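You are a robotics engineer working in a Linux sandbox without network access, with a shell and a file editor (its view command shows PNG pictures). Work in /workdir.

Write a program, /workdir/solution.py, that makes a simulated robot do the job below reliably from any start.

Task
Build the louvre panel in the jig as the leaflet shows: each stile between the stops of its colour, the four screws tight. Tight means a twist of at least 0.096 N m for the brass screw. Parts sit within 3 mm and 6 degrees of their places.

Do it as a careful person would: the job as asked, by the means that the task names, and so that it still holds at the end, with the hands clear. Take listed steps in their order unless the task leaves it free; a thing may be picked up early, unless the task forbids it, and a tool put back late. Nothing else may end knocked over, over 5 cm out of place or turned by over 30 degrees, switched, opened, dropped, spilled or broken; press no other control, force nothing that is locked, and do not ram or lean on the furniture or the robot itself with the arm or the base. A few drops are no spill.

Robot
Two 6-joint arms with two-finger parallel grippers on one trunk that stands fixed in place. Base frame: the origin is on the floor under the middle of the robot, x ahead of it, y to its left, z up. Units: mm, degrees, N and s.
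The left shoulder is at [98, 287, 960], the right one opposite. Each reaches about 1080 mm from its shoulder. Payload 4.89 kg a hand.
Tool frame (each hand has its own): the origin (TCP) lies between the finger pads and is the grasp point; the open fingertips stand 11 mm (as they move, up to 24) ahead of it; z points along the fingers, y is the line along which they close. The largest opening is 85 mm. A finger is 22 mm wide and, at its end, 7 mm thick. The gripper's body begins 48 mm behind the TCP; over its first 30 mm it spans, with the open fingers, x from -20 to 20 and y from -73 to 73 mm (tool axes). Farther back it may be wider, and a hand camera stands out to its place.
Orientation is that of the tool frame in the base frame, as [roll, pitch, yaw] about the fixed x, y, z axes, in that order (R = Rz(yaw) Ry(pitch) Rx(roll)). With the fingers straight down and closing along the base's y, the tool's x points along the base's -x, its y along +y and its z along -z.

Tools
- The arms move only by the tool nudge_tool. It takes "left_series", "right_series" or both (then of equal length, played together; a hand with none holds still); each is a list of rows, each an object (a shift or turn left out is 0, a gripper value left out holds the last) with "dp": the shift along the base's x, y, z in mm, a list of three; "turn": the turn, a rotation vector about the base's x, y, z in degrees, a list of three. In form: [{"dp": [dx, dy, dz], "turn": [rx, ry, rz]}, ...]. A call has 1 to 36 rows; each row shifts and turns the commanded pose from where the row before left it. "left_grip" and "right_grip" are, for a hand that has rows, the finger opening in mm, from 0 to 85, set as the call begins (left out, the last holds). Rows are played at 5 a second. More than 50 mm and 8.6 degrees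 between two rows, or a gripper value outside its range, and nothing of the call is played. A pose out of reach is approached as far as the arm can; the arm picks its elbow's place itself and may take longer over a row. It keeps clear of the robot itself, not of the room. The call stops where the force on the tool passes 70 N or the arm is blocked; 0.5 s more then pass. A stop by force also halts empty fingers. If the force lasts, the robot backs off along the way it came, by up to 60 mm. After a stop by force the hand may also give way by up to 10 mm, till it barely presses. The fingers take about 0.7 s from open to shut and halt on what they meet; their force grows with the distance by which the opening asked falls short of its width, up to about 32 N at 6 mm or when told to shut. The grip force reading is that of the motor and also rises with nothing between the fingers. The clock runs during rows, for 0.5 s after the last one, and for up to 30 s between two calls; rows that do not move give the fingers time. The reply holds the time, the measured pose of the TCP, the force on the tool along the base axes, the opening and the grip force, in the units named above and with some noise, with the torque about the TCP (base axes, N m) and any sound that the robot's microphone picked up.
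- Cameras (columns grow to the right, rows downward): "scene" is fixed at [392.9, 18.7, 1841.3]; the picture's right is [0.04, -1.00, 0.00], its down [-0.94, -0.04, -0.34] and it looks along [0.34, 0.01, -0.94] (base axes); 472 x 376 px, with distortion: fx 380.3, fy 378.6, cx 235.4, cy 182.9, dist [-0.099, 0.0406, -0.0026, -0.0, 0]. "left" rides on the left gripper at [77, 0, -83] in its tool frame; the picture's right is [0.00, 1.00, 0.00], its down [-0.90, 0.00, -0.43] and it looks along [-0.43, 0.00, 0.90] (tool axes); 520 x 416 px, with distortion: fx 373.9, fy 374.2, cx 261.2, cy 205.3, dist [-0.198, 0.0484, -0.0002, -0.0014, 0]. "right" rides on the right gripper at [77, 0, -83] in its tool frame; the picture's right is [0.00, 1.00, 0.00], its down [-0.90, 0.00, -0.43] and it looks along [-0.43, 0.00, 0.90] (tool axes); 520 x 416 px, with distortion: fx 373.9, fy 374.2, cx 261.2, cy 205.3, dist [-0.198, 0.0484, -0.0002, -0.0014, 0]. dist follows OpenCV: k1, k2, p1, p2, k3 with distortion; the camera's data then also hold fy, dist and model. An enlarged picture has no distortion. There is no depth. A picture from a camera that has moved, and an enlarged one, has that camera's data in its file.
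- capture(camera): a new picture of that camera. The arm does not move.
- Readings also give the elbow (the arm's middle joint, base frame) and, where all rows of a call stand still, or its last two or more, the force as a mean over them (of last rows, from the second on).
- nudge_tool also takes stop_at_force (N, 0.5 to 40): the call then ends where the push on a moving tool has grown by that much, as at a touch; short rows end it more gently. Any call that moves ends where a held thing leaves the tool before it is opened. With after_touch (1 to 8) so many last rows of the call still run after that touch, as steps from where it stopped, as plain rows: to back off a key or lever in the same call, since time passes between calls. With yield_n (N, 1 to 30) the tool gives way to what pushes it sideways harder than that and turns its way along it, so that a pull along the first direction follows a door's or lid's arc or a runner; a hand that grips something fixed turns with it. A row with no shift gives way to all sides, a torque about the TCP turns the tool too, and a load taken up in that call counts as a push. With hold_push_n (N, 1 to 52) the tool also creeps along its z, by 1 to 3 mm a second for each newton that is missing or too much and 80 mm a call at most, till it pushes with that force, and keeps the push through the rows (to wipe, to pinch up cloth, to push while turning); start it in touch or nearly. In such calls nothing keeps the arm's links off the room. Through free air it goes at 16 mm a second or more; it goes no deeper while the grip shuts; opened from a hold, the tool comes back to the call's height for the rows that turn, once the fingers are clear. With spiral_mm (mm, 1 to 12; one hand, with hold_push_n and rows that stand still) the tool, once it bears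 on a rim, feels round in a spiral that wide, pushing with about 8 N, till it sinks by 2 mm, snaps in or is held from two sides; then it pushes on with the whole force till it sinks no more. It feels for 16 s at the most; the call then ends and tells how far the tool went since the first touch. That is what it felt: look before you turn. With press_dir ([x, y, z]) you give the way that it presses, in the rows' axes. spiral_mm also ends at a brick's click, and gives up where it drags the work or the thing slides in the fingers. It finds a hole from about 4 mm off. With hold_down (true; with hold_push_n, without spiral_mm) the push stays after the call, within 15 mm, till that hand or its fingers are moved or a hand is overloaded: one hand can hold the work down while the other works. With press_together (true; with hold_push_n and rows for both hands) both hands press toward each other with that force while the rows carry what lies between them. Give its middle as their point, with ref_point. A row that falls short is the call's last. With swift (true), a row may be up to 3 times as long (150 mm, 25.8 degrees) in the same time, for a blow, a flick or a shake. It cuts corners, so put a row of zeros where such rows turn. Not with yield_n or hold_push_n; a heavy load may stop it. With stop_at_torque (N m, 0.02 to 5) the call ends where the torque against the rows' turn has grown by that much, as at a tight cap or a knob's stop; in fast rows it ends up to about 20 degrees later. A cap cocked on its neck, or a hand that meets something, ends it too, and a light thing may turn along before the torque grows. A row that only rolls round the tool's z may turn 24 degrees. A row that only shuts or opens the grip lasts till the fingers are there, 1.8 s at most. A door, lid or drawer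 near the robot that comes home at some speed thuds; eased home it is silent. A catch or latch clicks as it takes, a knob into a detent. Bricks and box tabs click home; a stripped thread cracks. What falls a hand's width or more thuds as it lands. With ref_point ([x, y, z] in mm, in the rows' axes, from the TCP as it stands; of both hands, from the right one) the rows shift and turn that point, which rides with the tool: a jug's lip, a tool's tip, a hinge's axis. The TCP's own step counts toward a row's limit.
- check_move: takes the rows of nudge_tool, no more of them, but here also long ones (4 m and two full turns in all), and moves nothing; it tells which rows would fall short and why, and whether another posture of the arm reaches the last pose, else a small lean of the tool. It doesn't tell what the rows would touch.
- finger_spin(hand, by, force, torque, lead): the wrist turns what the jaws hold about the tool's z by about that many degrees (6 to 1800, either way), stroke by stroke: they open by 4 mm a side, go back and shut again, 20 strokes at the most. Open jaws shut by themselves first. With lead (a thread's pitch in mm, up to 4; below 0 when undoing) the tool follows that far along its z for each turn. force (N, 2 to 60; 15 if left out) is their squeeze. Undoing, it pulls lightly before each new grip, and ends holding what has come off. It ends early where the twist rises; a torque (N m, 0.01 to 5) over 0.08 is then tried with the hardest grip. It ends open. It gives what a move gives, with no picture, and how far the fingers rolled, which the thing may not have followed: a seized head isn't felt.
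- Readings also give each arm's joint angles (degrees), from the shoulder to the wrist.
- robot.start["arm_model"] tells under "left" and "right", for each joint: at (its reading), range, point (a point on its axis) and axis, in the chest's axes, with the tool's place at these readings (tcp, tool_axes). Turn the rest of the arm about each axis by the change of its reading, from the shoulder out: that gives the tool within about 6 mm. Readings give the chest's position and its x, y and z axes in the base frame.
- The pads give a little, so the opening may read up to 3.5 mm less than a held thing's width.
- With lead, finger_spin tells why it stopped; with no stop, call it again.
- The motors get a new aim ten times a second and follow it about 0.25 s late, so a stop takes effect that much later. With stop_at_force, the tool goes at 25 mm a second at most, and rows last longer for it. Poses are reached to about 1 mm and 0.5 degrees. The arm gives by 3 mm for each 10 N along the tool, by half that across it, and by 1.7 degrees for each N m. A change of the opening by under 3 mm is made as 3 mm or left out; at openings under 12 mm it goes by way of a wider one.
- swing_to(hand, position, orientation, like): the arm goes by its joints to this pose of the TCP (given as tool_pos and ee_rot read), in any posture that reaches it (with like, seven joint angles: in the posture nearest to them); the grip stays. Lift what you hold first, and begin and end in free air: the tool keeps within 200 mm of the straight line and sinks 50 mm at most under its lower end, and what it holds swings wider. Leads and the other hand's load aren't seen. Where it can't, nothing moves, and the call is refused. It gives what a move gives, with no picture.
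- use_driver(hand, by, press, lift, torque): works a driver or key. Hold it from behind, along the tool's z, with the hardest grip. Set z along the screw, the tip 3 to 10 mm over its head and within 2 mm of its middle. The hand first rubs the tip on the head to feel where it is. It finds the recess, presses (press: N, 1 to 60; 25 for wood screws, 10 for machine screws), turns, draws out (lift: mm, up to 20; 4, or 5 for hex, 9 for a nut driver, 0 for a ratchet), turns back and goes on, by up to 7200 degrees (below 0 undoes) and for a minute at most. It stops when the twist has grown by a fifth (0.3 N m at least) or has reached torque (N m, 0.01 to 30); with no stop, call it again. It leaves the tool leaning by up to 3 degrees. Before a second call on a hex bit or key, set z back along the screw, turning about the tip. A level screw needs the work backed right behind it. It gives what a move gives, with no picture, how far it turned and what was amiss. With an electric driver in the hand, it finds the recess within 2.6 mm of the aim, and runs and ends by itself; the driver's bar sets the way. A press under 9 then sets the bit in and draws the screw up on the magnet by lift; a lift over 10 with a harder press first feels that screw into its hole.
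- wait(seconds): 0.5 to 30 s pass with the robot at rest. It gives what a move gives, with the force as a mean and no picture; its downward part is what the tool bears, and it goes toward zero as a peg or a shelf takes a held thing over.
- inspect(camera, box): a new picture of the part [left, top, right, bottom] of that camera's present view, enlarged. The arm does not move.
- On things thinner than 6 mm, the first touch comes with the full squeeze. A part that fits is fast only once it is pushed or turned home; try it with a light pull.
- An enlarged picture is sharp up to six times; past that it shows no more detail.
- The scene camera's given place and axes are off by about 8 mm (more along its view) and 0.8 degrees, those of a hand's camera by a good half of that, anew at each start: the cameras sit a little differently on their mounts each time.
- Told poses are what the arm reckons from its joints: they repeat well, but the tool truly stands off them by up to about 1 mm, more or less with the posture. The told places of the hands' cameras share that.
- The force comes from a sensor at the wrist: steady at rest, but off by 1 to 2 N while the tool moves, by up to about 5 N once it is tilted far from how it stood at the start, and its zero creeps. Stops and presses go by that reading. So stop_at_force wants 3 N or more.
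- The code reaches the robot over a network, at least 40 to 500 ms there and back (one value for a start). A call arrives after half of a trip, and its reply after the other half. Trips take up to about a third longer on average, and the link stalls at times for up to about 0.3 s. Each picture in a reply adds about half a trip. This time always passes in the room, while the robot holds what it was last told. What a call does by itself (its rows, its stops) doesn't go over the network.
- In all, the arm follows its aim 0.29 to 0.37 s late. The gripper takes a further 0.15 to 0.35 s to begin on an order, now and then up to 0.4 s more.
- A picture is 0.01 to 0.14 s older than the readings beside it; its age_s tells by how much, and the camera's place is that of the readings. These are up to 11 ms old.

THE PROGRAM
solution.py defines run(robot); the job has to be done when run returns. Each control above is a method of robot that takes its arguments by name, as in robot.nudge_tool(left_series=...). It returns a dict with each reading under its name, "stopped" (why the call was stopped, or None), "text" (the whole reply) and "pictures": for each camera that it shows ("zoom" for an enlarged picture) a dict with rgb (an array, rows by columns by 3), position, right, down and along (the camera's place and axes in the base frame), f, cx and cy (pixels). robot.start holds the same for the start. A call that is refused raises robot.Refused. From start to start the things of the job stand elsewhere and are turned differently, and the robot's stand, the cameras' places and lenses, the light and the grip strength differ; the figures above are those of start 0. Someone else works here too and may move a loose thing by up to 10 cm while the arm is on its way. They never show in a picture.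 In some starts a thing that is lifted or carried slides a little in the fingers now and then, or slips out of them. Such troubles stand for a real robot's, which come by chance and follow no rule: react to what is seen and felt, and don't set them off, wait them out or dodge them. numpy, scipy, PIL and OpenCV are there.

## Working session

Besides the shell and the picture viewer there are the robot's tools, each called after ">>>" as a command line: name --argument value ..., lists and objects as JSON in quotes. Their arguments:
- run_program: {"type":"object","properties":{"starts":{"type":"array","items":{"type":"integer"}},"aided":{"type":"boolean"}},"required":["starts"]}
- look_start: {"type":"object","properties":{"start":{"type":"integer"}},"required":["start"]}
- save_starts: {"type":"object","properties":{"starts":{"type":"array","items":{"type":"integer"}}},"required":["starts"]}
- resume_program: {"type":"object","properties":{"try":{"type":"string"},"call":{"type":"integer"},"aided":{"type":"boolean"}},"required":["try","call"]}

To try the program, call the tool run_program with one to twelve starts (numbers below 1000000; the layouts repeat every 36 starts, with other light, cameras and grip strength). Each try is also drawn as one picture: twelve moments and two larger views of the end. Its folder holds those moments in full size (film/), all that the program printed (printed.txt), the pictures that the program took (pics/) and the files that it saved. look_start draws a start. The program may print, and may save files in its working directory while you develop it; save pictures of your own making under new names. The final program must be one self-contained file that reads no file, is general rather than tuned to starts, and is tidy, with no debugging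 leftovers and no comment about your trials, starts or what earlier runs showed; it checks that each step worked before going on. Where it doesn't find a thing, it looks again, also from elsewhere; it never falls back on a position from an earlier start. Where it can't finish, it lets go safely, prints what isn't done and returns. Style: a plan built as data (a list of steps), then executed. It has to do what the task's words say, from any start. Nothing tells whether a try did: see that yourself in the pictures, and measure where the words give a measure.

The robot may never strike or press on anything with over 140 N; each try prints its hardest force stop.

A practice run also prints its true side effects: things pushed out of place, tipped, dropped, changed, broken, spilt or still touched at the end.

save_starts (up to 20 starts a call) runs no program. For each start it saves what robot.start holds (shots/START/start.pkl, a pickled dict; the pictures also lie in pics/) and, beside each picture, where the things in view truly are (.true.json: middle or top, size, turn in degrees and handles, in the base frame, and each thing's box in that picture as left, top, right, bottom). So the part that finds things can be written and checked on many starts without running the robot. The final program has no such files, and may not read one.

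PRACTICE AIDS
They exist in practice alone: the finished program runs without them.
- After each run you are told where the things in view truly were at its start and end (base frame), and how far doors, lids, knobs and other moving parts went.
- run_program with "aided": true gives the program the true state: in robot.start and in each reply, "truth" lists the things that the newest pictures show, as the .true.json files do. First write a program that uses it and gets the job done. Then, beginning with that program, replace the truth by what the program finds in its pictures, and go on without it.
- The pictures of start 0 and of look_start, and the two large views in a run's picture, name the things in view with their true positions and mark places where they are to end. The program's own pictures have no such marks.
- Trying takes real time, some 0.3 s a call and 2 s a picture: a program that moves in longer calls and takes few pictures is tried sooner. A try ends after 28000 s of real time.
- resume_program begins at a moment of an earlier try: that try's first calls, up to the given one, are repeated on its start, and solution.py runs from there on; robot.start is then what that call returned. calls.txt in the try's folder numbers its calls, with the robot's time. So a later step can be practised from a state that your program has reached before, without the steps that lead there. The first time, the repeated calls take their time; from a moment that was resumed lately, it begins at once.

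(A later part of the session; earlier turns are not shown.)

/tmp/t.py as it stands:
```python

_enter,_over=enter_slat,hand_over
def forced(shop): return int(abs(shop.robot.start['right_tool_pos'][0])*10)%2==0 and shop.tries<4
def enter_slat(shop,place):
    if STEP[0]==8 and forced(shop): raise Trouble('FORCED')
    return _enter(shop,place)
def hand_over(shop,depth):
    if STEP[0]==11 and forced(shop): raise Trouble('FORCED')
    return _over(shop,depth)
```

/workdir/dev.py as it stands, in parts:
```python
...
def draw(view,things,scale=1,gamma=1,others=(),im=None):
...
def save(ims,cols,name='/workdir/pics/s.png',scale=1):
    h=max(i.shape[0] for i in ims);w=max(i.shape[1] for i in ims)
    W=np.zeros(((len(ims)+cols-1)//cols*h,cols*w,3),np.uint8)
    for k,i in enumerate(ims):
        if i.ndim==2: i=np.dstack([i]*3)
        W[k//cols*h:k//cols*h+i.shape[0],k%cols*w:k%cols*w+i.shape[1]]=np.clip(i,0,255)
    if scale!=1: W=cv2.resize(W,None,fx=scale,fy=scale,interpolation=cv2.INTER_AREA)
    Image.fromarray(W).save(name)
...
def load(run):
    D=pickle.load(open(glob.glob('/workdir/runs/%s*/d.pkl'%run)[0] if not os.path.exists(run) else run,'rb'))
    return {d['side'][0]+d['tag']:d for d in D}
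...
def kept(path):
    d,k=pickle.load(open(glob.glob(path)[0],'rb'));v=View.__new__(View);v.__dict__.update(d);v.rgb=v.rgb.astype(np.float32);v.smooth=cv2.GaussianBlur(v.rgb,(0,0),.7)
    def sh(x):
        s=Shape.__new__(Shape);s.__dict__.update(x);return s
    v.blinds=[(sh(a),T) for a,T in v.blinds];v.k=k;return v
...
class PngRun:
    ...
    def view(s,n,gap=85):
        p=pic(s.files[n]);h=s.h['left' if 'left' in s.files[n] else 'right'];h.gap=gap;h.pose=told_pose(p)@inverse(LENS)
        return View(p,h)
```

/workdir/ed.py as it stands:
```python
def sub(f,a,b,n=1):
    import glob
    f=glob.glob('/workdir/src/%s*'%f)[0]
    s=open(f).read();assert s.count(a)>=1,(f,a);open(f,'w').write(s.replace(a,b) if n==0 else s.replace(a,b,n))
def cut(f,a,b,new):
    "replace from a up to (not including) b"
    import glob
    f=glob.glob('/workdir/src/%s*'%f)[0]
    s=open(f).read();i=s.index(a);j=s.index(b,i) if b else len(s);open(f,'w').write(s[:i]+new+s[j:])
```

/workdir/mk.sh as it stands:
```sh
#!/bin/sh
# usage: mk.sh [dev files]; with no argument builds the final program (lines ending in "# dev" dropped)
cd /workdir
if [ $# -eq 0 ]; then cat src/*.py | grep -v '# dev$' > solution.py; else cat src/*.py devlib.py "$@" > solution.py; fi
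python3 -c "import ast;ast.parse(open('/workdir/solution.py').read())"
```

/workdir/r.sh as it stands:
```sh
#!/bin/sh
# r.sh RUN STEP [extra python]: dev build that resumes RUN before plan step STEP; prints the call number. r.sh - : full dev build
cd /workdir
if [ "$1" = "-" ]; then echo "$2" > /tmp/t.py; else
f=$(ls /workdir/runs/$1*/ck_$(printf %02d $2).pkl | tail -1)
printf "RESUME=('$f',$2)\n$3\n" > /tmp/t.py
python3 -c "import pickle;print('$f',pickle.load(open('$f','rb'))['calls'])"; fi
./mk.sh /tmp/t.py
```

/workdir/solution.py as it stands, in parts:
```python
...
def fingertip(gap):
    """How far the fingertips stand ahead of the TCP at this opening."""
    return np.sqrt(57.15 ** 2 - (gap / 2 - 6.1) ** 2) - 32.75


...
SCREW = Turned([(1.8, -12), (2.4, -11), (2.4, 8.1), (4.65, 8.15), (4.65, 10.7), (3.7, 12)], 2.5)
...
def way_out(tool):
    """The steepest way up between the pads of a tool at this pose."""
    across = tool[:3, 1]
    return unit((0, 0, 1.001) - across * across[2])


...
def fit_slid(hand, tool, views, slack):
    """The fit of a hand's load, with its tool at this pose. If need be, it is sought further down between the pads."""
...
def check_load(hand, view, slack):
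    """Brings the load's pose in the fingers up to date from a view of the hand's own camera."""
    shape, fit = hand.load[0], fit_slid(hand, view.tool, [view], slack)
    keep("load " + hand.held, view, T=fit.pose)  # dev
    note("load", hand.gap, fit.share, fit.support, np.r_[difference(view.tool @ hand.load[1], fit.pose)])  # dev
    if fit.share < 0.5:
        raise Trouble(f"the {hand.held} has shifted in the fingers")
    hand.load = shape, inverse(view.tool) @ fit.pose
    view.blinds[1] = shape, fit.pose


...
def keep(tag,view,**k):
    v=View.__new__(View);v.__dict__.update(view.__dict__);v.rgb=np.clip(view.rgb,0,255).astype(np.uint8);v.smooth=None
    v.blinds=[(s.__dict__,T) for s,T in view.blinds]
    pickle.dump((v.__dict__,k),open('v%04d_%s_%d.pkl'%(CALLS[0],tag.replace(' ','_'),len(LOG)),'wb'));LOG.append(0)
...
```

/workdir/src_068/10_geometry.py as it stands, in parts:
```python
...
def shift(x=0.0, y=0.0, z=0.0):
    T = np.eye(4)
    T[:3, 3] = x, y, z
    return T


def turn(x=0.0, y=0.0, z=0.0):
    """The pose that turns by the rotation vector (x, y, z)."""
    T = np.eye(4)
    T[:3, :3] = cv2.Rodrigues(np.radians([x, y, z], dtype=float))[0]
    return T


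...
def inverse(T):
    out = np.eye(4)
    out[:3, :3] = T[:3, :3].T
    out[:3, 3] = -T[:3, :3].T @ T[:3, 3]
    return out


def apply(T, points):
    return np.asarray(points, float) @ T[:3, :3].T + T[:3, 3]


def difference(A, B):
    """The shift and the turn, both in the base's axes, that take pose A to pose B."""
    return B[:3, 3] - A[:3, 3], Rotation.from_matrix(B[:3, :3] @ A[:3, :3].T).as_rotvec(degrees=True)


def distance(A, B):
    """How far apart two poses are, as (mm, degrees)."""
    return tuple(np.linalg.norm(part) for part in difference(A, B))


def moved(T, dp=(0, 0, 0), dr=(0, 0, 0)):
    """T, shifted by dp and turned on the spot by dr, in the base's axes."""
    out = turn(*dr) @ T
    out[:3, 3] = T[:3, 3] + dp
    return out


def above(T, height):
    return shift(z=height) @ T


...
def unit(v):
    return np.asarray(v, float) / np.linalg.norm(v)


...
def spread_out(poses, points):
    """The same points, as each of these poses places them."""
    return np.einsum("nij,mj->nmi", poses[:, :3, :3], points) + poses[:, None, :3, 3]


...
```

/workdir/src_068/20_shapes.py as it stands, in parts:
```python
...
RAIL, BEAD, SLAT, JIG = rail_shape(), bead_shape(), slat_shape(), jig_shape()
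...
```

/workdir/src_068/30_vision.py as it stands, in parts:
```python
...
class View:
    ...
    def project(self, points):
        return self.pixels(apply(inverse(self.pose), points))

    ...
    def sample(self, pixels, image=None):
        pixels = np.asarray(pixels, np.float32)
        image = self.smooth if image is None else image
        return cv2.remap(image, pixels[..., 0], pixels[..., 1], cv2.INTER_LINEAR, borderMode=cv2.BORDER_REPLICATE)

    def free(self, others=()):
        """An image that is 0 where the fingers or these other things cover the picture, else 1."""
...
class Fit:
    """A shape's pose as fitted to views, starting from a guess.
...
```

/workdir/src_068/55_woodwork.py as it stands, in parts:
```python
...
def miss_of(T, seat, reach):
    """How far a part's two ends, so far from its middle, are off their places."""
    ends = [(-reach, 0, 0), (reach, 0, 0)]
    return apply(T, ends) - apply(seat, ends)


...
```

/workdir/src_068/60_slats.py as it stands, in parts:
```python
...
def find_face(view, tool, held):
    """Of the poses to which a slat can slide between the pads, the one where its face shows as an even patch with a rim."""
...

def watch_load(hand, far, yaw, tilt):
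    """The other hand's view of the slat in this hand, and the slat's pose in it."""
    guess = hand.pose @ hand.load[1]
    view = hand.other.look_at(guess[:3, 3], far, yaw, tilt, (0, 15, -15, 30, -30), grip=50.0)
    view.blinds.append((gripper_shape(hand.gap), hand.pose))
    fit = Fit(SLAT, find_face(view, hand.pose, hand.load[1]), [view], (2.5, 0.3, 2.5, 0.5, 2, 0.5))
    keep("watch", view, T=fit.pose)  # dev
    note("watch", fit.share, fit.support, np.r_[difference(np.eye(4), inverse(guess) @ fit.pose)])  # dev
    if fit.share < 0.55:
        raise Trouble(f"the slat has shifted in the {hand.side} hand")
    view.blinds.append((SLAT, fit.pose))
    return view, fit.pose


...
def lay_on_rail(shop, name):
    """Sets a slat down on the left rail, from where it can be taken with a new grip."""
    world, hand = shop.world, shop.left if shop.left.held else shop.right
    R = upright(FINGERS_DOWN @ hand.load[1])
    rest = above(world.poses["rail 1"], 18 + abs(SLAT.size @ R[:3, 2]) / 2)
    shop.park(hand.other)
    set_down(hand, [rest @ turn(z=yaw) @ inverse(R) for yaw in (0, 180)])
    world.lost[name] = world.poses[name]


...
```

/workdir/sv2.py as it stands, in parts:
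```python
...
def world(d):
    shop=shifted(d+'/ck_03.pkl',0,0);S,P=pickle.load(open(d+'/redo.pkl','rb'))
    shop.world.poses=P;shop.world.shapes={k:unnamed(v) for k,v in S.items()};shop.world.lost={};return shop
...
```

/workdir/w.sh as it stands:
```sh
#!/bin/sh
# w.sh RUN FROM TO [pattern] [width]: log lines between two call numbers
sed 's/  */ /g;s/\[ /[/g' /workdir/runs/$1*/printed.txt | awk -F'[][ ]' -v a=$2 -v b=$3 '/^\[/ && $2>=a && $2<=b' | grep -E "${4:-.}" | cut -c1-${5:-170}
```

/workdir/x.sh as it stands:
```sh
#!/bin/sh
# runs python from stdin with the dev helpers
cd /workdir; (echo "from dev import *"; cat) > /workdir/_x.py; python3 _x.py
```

View /workdir/pics/s.png

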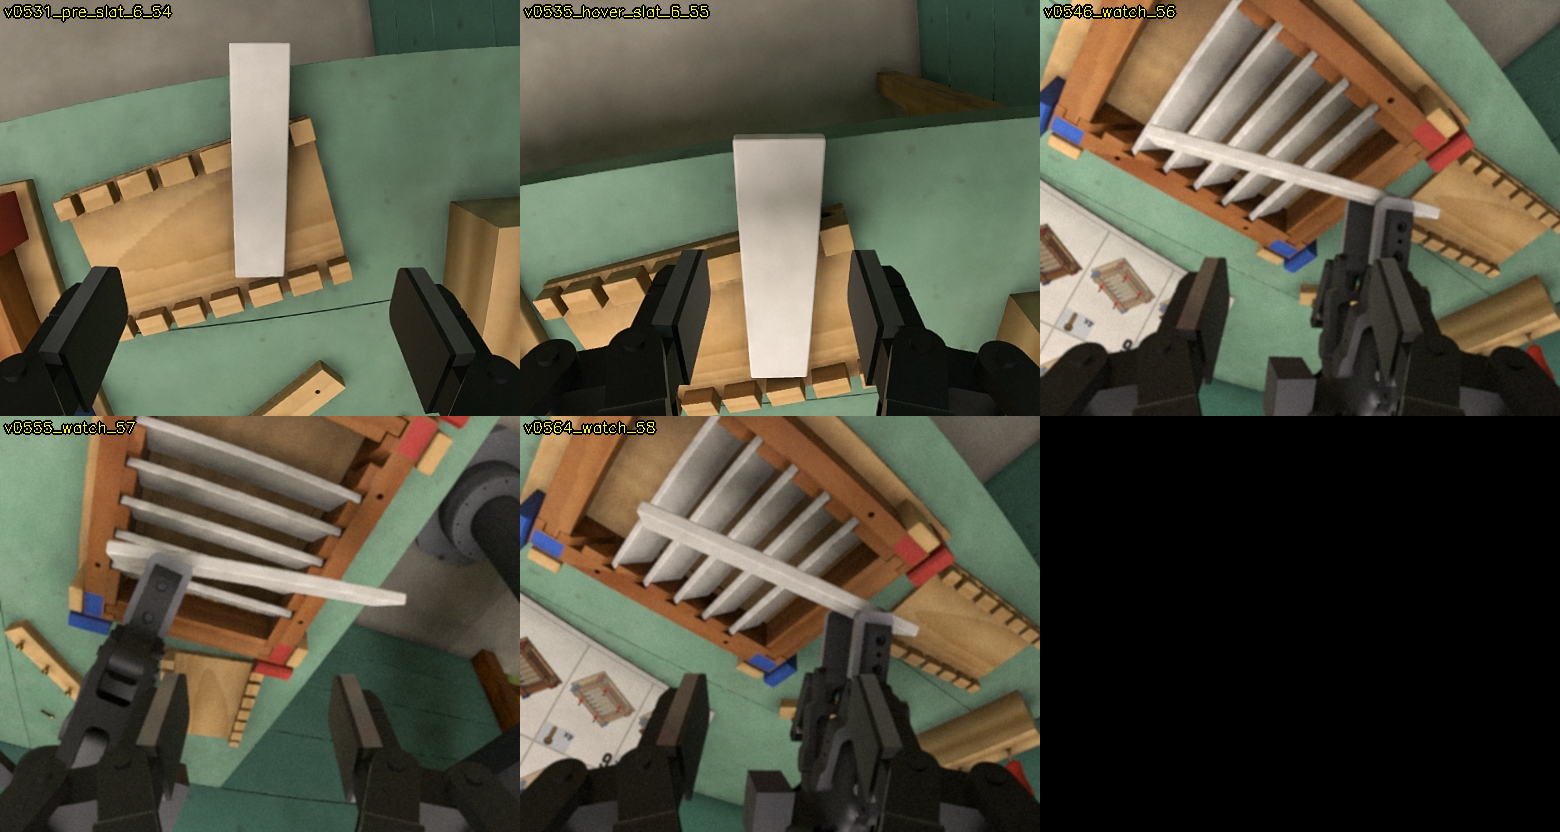

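```bash
cd /workdir && cat > edge_t.py <<'E'
import re
ims=[]
for f in sorted(glob.glob('runs/0[3-6]*/v*_watch_*.pkl')):
    try: v=kept(f)
    except Exception as e: continue
    s,tool=v.blinds[-1]
    if abs(s.high[0][1])<12: continue
    d=os.path.dirname(f);call=int(os.path.basename(f)[1:5])
    l=[l for l in open(d+'/printed.txt') if l.startswith('[%d '%call) and ' watch ' in l][0]
    x=np.array(l.split('[')[2].split(']')[0].split(),float)
    guess=v.k['T']@inverse(moved(np.eye(4),x[:3],x[3:]))
    fit=Fit(SLAT,guess,[v],(8,6,0.3,0.5,0.5,7))
    # robustness: start from slid guesses
    rng=np.random.default_rng(0);ok=0
    for k in range(12):
        g=tool@shift(rng.uniform(-6,6),0,rng.uniform(-5,5)+18)@turn(y=rng.uniform(-5,5))@shift(z=-18)@inverse(tool)@fit.pose
        ff=Fit(SLAT,g,[v],(9,11,0.3,0.5,0.5,7));ok+=distance(ff.pose,fit.pose)[0]<1.5
    print(d[5:],call,l.split()[3:5],'%.2f %.2f'%(fit.share,fit.support),np.r_[difference(np.eye(4),inverse(guess)@fit.pose)],ok)
    ims.append(draw(v,[(SLAT,fit.pose)])[60:300])
save(ims[-12:],3)
E
./x.sh < edge_t.py
```

```text
061_start307 680 ['0.47', '0.38'] 0.90 0.85 [-0.71  5.74  0.   -0.16  0.01 -4.15] 9
061_start307 689 ['0.50', '0.41'] 0.93 0.91 [-0.91  5.97 -0.   -0.15  0.01 -4.41] 9
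061_start307 698 ['0.49', '0.41'] 0.94 0.91 [-0.74  6.21  0.01 -0.19  0.02 -4.52] 9
061_start307 707 ['0.48', '0.40'] 0.92 0.88 [-0.66  6.24  0.01 -0.18  0.01 -4.6 ] 9
061_start307 716 ['0.47', '0.41'] 0.91 0.87 [-0.94  6.06  0.   -0.17  0.01 -4.74] 9
061_start307 725 ['0.64', '0.51'] 0.92 0.91 [-0.42  6.23  0.   -0.15  0.01 -4.8 ] 10
066_start1021 469 ['0.71', '0.47'] 0.60 0.50 [ 0.34 -0.4  -0.02  0.19  0.02  0.1 ] 11
068_start1039 546 ['0.29', '0.18'] 0.65 0.62 [-1.91  0.66 -0.    0.01 -0.   -0.3 ] 10
068_start1039 555 ['0.25', '0.11'] 0.38 0.34 [ 0.43 -1.22 -0.01 -0.23 -0.01  0.62] 1
068_start1039 564 ['0.69', '0.42'] 0.62 0.11 [-1.2   3.79  0.01  0.06  0.03 -7.5 ] 0
```

View /workdir/pics/s.png

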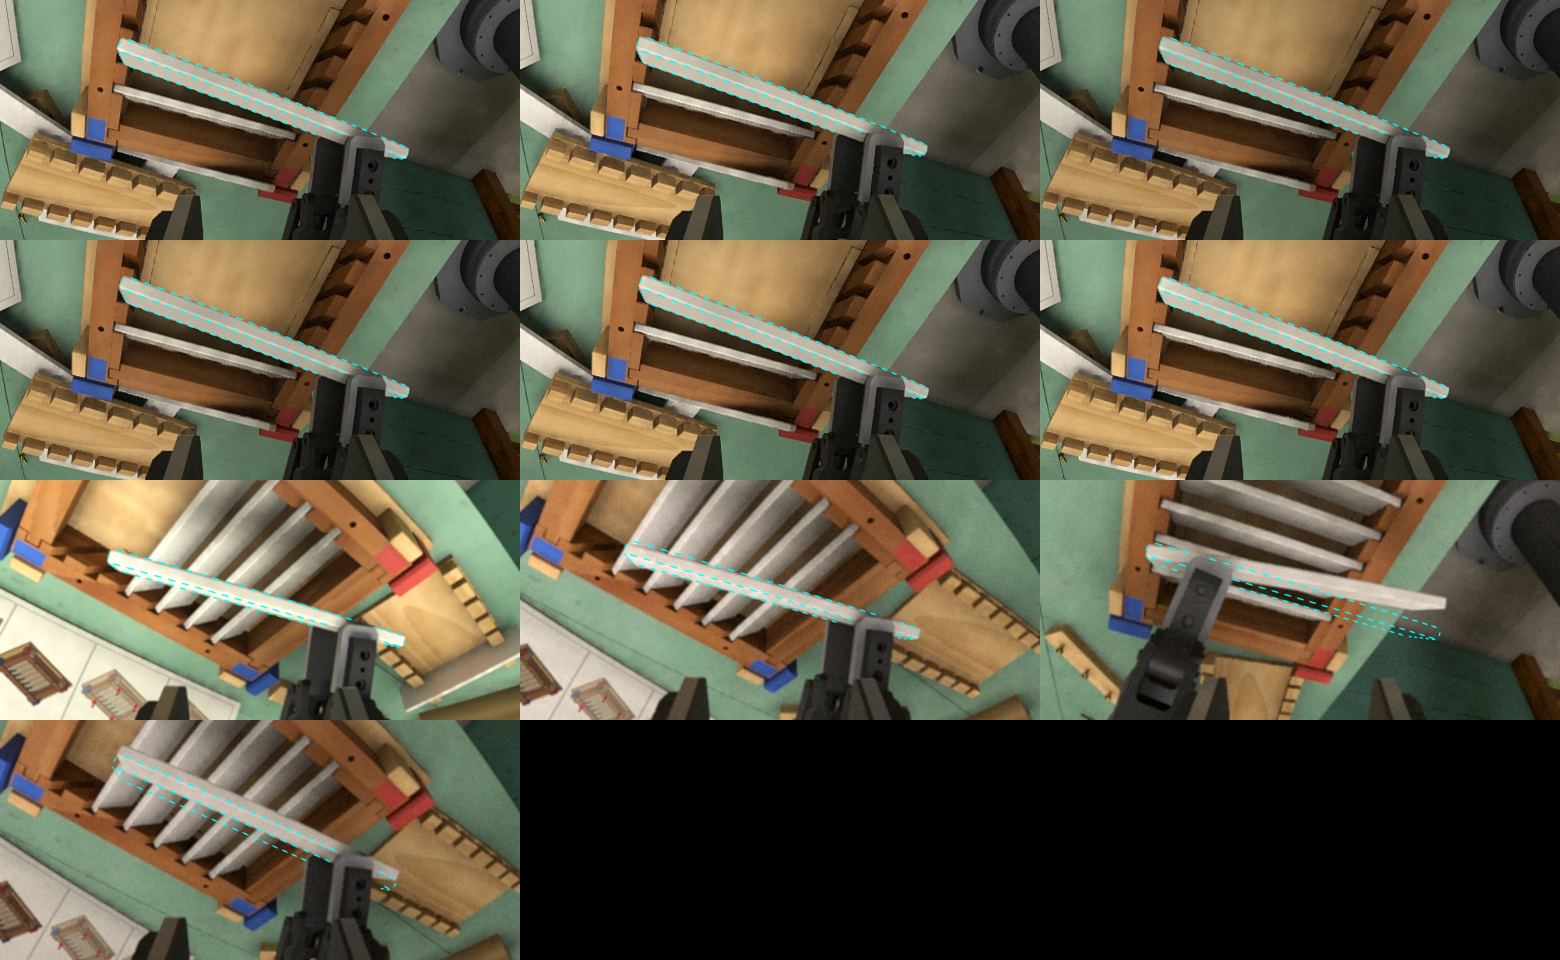

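```bash
cd /workdir && cat slid.py
```

```text
from dev import *
import collections
old=fit_slid
def find_face(view, tool, held):
    """Of the poses to which a slat can slide between the pads, the one where its face shows as an even patch with a rim."""
    slides = np.array([shift(x, 0, z + 18) for x in range(-16, 17, 2) for z in range(-16, 17, 2)])
    swings = np.array([turn(y=swing) @ shift(z=-18) for swing in np.arange(-18, 18.1, 1.2)])
    poses = (tool @ slides[:, None] @ swings @ held).reshape(-1, 4, 4)
    y = 3.4 * np.sign(apply(inverse(tool @ held), view.pose[:3, 3])[1])
    ends = [[(s * x, y, z) for x in (86.5, 82, 60)] for s in (-1, 1) for z in range(-15, 16, 5)]
    sides = [[(x, y, s * z) for z in (21, 16.5, 0)] for s in (-1, 1) for x in range(-75, 76, 15)]
    pixels = view.project(spread_out(poses, np.reshape(ends + sides, (-1, 3))))
    outer, inner, deep = np.moveaxis(view.sample(pixels).reshape(len(poses), -1, 3, 3), 2, 0)
    seen = view.sample(pixels, view.free()).reshape(len(poses), -1, 3).min(2)
    merits = np.linalg.norm(inner - outer, axis=2) ** 0.5 - np.linalg.norm(inner - deep, axis=2) ** 0.5
    return poses[np.argmax(np.sum(merits * seen, 1) / (seen.sum(1) + 1))]
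def new(hand, tool, views, slack):
    return Fit(SLAT,find_face(views[0],tool,hand.load[1]),views,(2.5,.3,2.5,.5,2,.5))
GAIN=.25
if __name__=='__main__':
  rng=np.random.default_rng(0);res=collections.defaultdict(list)
  fs=sorted(glob.glob('runs/06[4-6]*/v*_watch_*'))[int(sys.argv[2])::3] if sys.argv[1]=='w' else [f for f in sorted(glob.glob('runs/06[4-6]*/v*_load_*')) if not 'screw' in f and not 'driver' in f][::3]
  for f in fs:
    v=kept(f);T=v.k['T']
    if 'watch' in f: shape,tool=SLAT,v.blinds[-1][1];key='sight' if abs(T[2,2]-.707)<.1 and abs(T[0,0])>.99 else 'meet'
    else:
        key=os.path.basename(f).split('_')[2];shape={'red':STILE['red'],'blue':STILE['blue'],'rail':RAIL,'bead':BEAD}[key];tool=v.tool
    for mode in(0,1):
        a=rng.uniform(0,6.28);r=rng.uniform(5,13)*mode;pinch=tool@shift(z=18)
        G=pinch@shift(r*np.cos(a),0,r*np.sin(a))@turn(y=rng.choice([-1,1])*rng.uniform(3,5)*mode)@inverse(pinch)@T
        h=types.SimpleNamespace(load=(shape,inverse(tool)@G),gap=7 if shape is SLAT else 30)
        if shape is not SLAT: v.blinds[1]=(shape,G)
        e=[]
        for fn in(old,new):
            fit=fn(h,tool,[v],SLAT_SLACK if shape is SLAT else LOAD_SLACK);e+=[np.abs(miss_of(fit.pose,T,80)).max()]
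        res[key,mode].append(e)
        if e[1]>2 and (key!='rail' or e[0]<2): print(f[5:],mode,np.round(e,1),np.r_[difference(np.eye(4),inverse(T)@fit.pose)],round(fit.share,2),round(fit.support,2))
  for k,e in sorted(res.items()): print(k,len(e),(np.array(e)>2).sum(0))
```

```bash
cd /workdir && cat > slid2.py <<'E'
from dev import *
import collections
def old(view,tool,held): return Fit(SLAT,find_face(view,tool,held),[view],(2.5,.3,2.5,.5,2,.5))
def find_held_slat(view, tool, held):
    """The fit of a slat between the pads. Of the poses to which it can slide, it shows at one as an even patch with a rim."""
    slides = np.array([shift(x, 0, z + 18) for x in range(-16, 17, 2) for z in range(-16, 17, 2)])
    swings = np.array([turn(y=swing) @ shift(z=-18) for swing in np.arange(-18, 18.1, 1.2)])
    poses = (tool @ slides[:, None] @ swings @ held).reshape(-1, 4, 4)
    eye, pinched = apply(inverse(tool @ held), view.pose[:3, 3]), np.abs(held[1, :3]).round()
    along, across = np.array([1, 0, 0]), unit(np.cross((1, 0, 0), eye))
    face, rim = pinched * np.sign(eye) * SLAT.size / 2, np.sign(across) * SLAT.size / 2
    ends = [[face + s * x * along + k * rim * (1 - pinched) for x in (86.5, 82, 60)] for s in (-1, 1) for k in np.linspace(-0.8, 0.8, 7)]
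    sides = [x * along + [s * (rim + 2.2 * across), s * (rim - 2.2 * across), 0 * rim] for s in (-1, 1) for x in range(-75, 76, 15)]
    pixels = view.project(spread_out(poses, np.reshape(ends + sides, (-1, 3))))
    outer, inner, deep = np.moveaxis(view.sample(pixels).reshape(len(poses), -1, 3, 3), 2, 0)
    seen = view.sample(pixels, view.free()).reshape(len(poses), -1, 3).min(2)
    merits = np.linalg.norm(inner - outer, axis=2) ** 0.5 - np.linalg.norm(inner - deep, axis=2) ** 0.5
    best = poses[np.argmax(np.sum(merits * seen, 1) / (seen.sum(1) + 1))]
    return Fit(SLAT, best, [view], (*(2.5 - 2.2 * pinched), *(0.5 + 1.5 * pinched)))
new=find_held_slat
if __name__=='__main__':
  rng=np.random.default_rng(0);res=collections.defaultdict(list);ims=[]
  for n,f in enumerate(sorted(glob.glob('runs/06[1-8]*/v*_watch_*'))):
    v=kept(f);T=v.k['T'];s,tool=v.blinds[-1];key='sight' if abs(T[2,2]-.707)<.1 and abs(T[0,0])>.99 else 'meet'
    if abs(s.high[0][1])>12:
        if sys.argv[1]!='0': continue
        d=os.path.dirname(f);call=int(os.path.basename(f)[1:5])
        l=[l for l in open(d+'/printed.txt') if l.startswith('[%d '%call) and ' watch ' in l][0]
        x=np.array(l.split('[')[2].split(']')[0].split(),float)
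        guess=T@inverse(moved(np.eye(4),x[:3],x[3:]))
        fit=new(v,tool,inverse(tool)@guess)
        print(d[5:],call,'%.2f %.2f'%(fit.share,fit.support),np.r_[difference(np.eye(4),inverse(guess)@fit.pose)])
        ims.append(draw(v,[(SLAT,fit.pose)])[60:300]);continue
    if n%5!=int(sys.argv[1]) or f<'runs/064': continue
    for mode in(0,1):
        a=rng.uniform(0,6.28);r=rng.uniform(5,13)*mode;pinch=tool@shift(z=18)
        G=pinch@shift(r*np.cos(a),0,r*np.sin(a))@turn(y=rng.choice([-1,1])*rng.uniform(3,5)*mode)@inverse(pinch)@T
        e=[]
        for fn in(old,new):
            fit=fn(v,tool,inverse(tool)@G);e+=[np.abs(miss_of(fit.pose,T,80)).max()]
        res[key,mode].append(e)
        if max(e)>2: print(f[5:],mode,np.round(e,1),np.r_[difference(np.eye(4),inverse(T)@fit.pose)],round(fit.share,2),round(fit.support,2))
  for k,e in sorted(res.items()): print(k,len(e),(np.array(e)>2).sum(0),np.mean(e,0))
  if ims: save(ims[-6:],3)
E
export OMP_NUM_THREADS=1 OPENBLAS_NUM_THREADS=1; python3 slid2.py 0 > /tmp/a0 2>&1 & python3 slid2.py 1 > /tmp/a1 2>&1; wait; cat /tmp/a0 /tmp/a1
```

```text
061_start307 680 0.91 0.87 [-0.84  5.76  0.   -0.16 -0.01 -4.16]
061_start307 689 0.93 0.91 [-0.86  5.97 -0.01 -0.15  0.04 -4.4 ]
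061_start307 698 0.94 0.91 [-0.66  6.21  0.   -0.18  0.05 -4.5 ]
061_start307 707 0.92 0.88 [-0.6   6.24  0.01 -0.18  0.03 -4.59]
061_start307 716 0.91 0.87 [-0.81  6.06  0.01 -0.17  0.04 -4.73]
061_start307 725 0.92 0.91 [-0.55  6.24 -0.   -0.15 -0.01 -4.81]
066_start1021 469 0.60 0.50 [ 0.33 -0.4  -0.02  0.19  0.01  0.1 ]
068_start1039 546 0.65 0.62 [-1.91  0.66 -0.01  0.01  0.01 -0.28]
068_start1039 555 0.83 0.76 [ 0.85 -9.86  0.01  0.23  0.01  7.37]
068_start1039 564 0.84 0.78 [-0.56  9.28 -0.03  0.31 -0.02 -7.38]
('meet', 0) 58 [0 0] [0.17 0.2 ]
('meet', 1) 58 [0 0] [0.18 0.21]
('sight', 0) 71 [0 0] [0.12 0.12]
('sight', 1) 71 [0 0] [0.14 0.14]
('meet', 0) 58 [0 0] [0.17 0.19]
('meet', 1) 58 [0 0] [0.19 0.2 ]
('sight', 0) 71 [0 0] [0.13 0.13]
('sight', 1) 71 [0 0] [0.13 0.13]
```

View /workdir/pics/s.png

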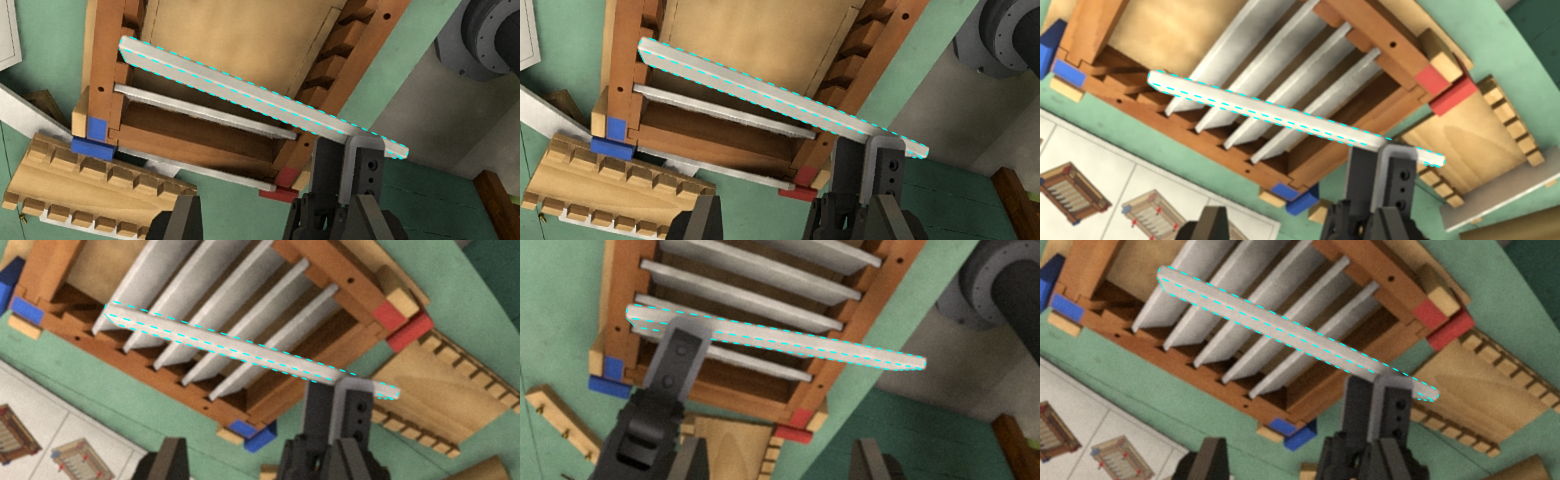

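```bash
cd /workdir && python3 - <<'E'
from ed import *
cut('60','def find_face','def watch_load','''def find_held_slat(view, tool, held):
    """The fit of a slat between the pads. Of the poses to which it can slide, one shows as an even patch with a rim."""
    slides = np.array([shift(x, 0, z + 18) for x in range(-16, 17, 2) for z in range(-16, 17, 2)])
    swings = np.array([turn(y=swing) @ shift(z=-18) for swing in np.arange(-18, 18.1, 1.2)])
    poses = (tool @ slides[:, None] @ swings @ held).reshape(-1, 4, 4)
    eye, pinched, along = apply(inverse(tool @ held), view.pose[:3, 3]), np.abs(held[1, :3]).round(), np.array([1, 0, 0])
    across = 2.2 * unit(np.cross(along, eye))
    face, rim = pinched * np.sign(eye) * SLAT.size / 2, np.sign(across) * SLAT.size / 2
    ends = [[face + s * x * along + k * rim * (1 - pinched) for x in (86.5, 82, 60)]
            for s in (-1, 1) for k in np.linspace(-0.8, 0.8, 7)]
    sides = [x * along + s * np.array([rim + across, rim - across, 0 * rim]) for s in (-1, 1) for x in range(-75, 76, 15)]
    pixels = view.project(spread_out(poses, np.reshape(ends + sides, (-1, 3))))
    outer, inner, deep = np.moveaxis(view.sample(pixels).reshape(len(poses), -1, 3, 3), 2, 0)
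    seen = view.sample(pixels, view.free()).reshape(len(poses), -1, 3).min(2)
    merits = np.linalg.norm(inner - outer, axis=2) ** 0.5 - np.linalg.norm(inner - deep, axis=2) ** 0.5
    best = poses[np.argmax(np.sum(merits * seen, 1) / (seen.sum(1) + 1))]
    return Fit(SLAT, best, [view], (*(2.5 - 2.2 * pinched), *(0.5 + 1.5 * pinched)))


''')
sub('60','fit = Fit(SLAT, find_face(view, hand.pose, hand.load[1]), [view], (2.5, 0.3, 2.5, 0.5, 2, 0.5))','fit = find_held_slat(view, hand.pose, hand.load[1])')
sub('60','"""Sets a slat down on the left rail, from where','"""Sets a slat down on one of the rails, from where')
sub('60','''    rest = above(world.poses["rail 1"], 18 + abs(SLAT.size @ R[:3, 2]) / 2)
''','''    rests = [above(world.poses[rail], 18 + abs(SLAT.size @ R[:3, 2]) / 2) for rail in ("rail 1", "rail 2")]
''')
sub('60','[rest @ turn(z=yaw) @ inverse(R) for yaw in (0, 180)]','[rest @ turn(z=yaw) @ inverse(R) for rest in rests for yaw in (0, 180)]')
E
grep -n "fit_slid" src/*; ./w.sh 068_start1024 80 100 'red stile|gripped' 200; grep -E '^\[77\]' runs/068_start1024/replies.txt | cut -c1-600
```

```text
src/55_woodwork.py:100:def fit_slid(hand, tool, views, slack):
src/55_woodwork.py:116:    shape, fit = hand.load[0], fit_slid(hand, view.tool, [view], slack)
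[80 144] TROUBLE lay the red stile the fingers did not close on the red stile None None
[92 160] found red stile <[719. -169.3 758.6] r[0.1 0. -0.4]>
[95 171] refit red stile 0.87 0.77 <[719.4 -168.6 758.7] r[0.1 0.1 -0.4]> [0.45 0.74 0.04 0.05 0.02 -0.03]
[95 171] grasp red stile 0.00 30.00 40.00 <[-0. 0. 16.7] r[180. 0. 180.]>
[99 179] refit red stile 0.93 0.72 <[719.4 -168.9 758.5] r[-0. -0. -0.5]> [-0.08 -0.32 0.47 -0.01 -0.05 -0. ]
[77] {'right_series': 15, 'stop_at_force': 6.0} | clock: 140.3 ; left_tool_pos: [519.5, 400.4, 1080.0] ; left_ee_rot: [-179.8, 0.1, -179.9] ; left_ft_force: [0.3, -0.2, 0.3] ; left_torque: [0.02, 0.06, 0.01] ; left_finger_gap: 85.3 ; left_gripper_force: 0.1 ; left_joint angles: [-14.6, -6.4, 0.0, 105.3, 98.9, 89.8, -14.5] ; left_elbow: [15.9, 401.0, 1382.1] ; right_tool_pos: [770.6, -162.0, 798.5] ; right_ee_rot: [-180.0, 0.2, 179.5] ; right_ft_force: [-0.6, 0.1, 2.1] ; right_torque: [0.02, -0.03, 0.0] ; right_finger_gap: 40.0 ; right_gripper_force: 0.3 ; right_joint angles: [9.8, 47.2, 0.0, 7
```

```bash
cd /workdir && python3 - <<'E'
from ed import *
cut('55','def fit_slid','    keep("load "','''def fit_slid(hand, view, slack):
    """The fit of a hand's load. If need be, it is sought further down between the pads."""
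    (shape, held), tool = hand.load, view.tool
    best = Fit(shape, tool @ held, [view], slack)
    if best.share < 0.5 or (best.support < 0.7 and shape is not SCREW):
        pinch, enough = tool @ shift(z=fingertip(hand.gap) - 5), best.share + best.support + 0.25
        for sag, swing in itertools.product(np.arange(5) * slack[2], (0, -8, 8, -16, 16)):
            T = moved(pinch, -sag * way_out(tool), swing * tool[:3, 1]) @ inverse(pinch) @ tool @ held
            fit = Fit(shape, T, [view], slack)
            if fit.share + fit.support > enough:
                best, enough = fit, fit.share + fit.support + 0.05
    return best


def check_load(hand, view, slack):
    """Brings the load's pose in the fingers up to date from a view of the hand's own camera."""
    shape, fit = hand.load[0], fit_slid(hand, view, slack)
''')
E
./r.sh - "" && rm -rf src_069 && cp -r src src_069 && python3 -m pyflakes solution.py 2>&1 | head -5
```

```text
python3.13: No module named pyflakes
```

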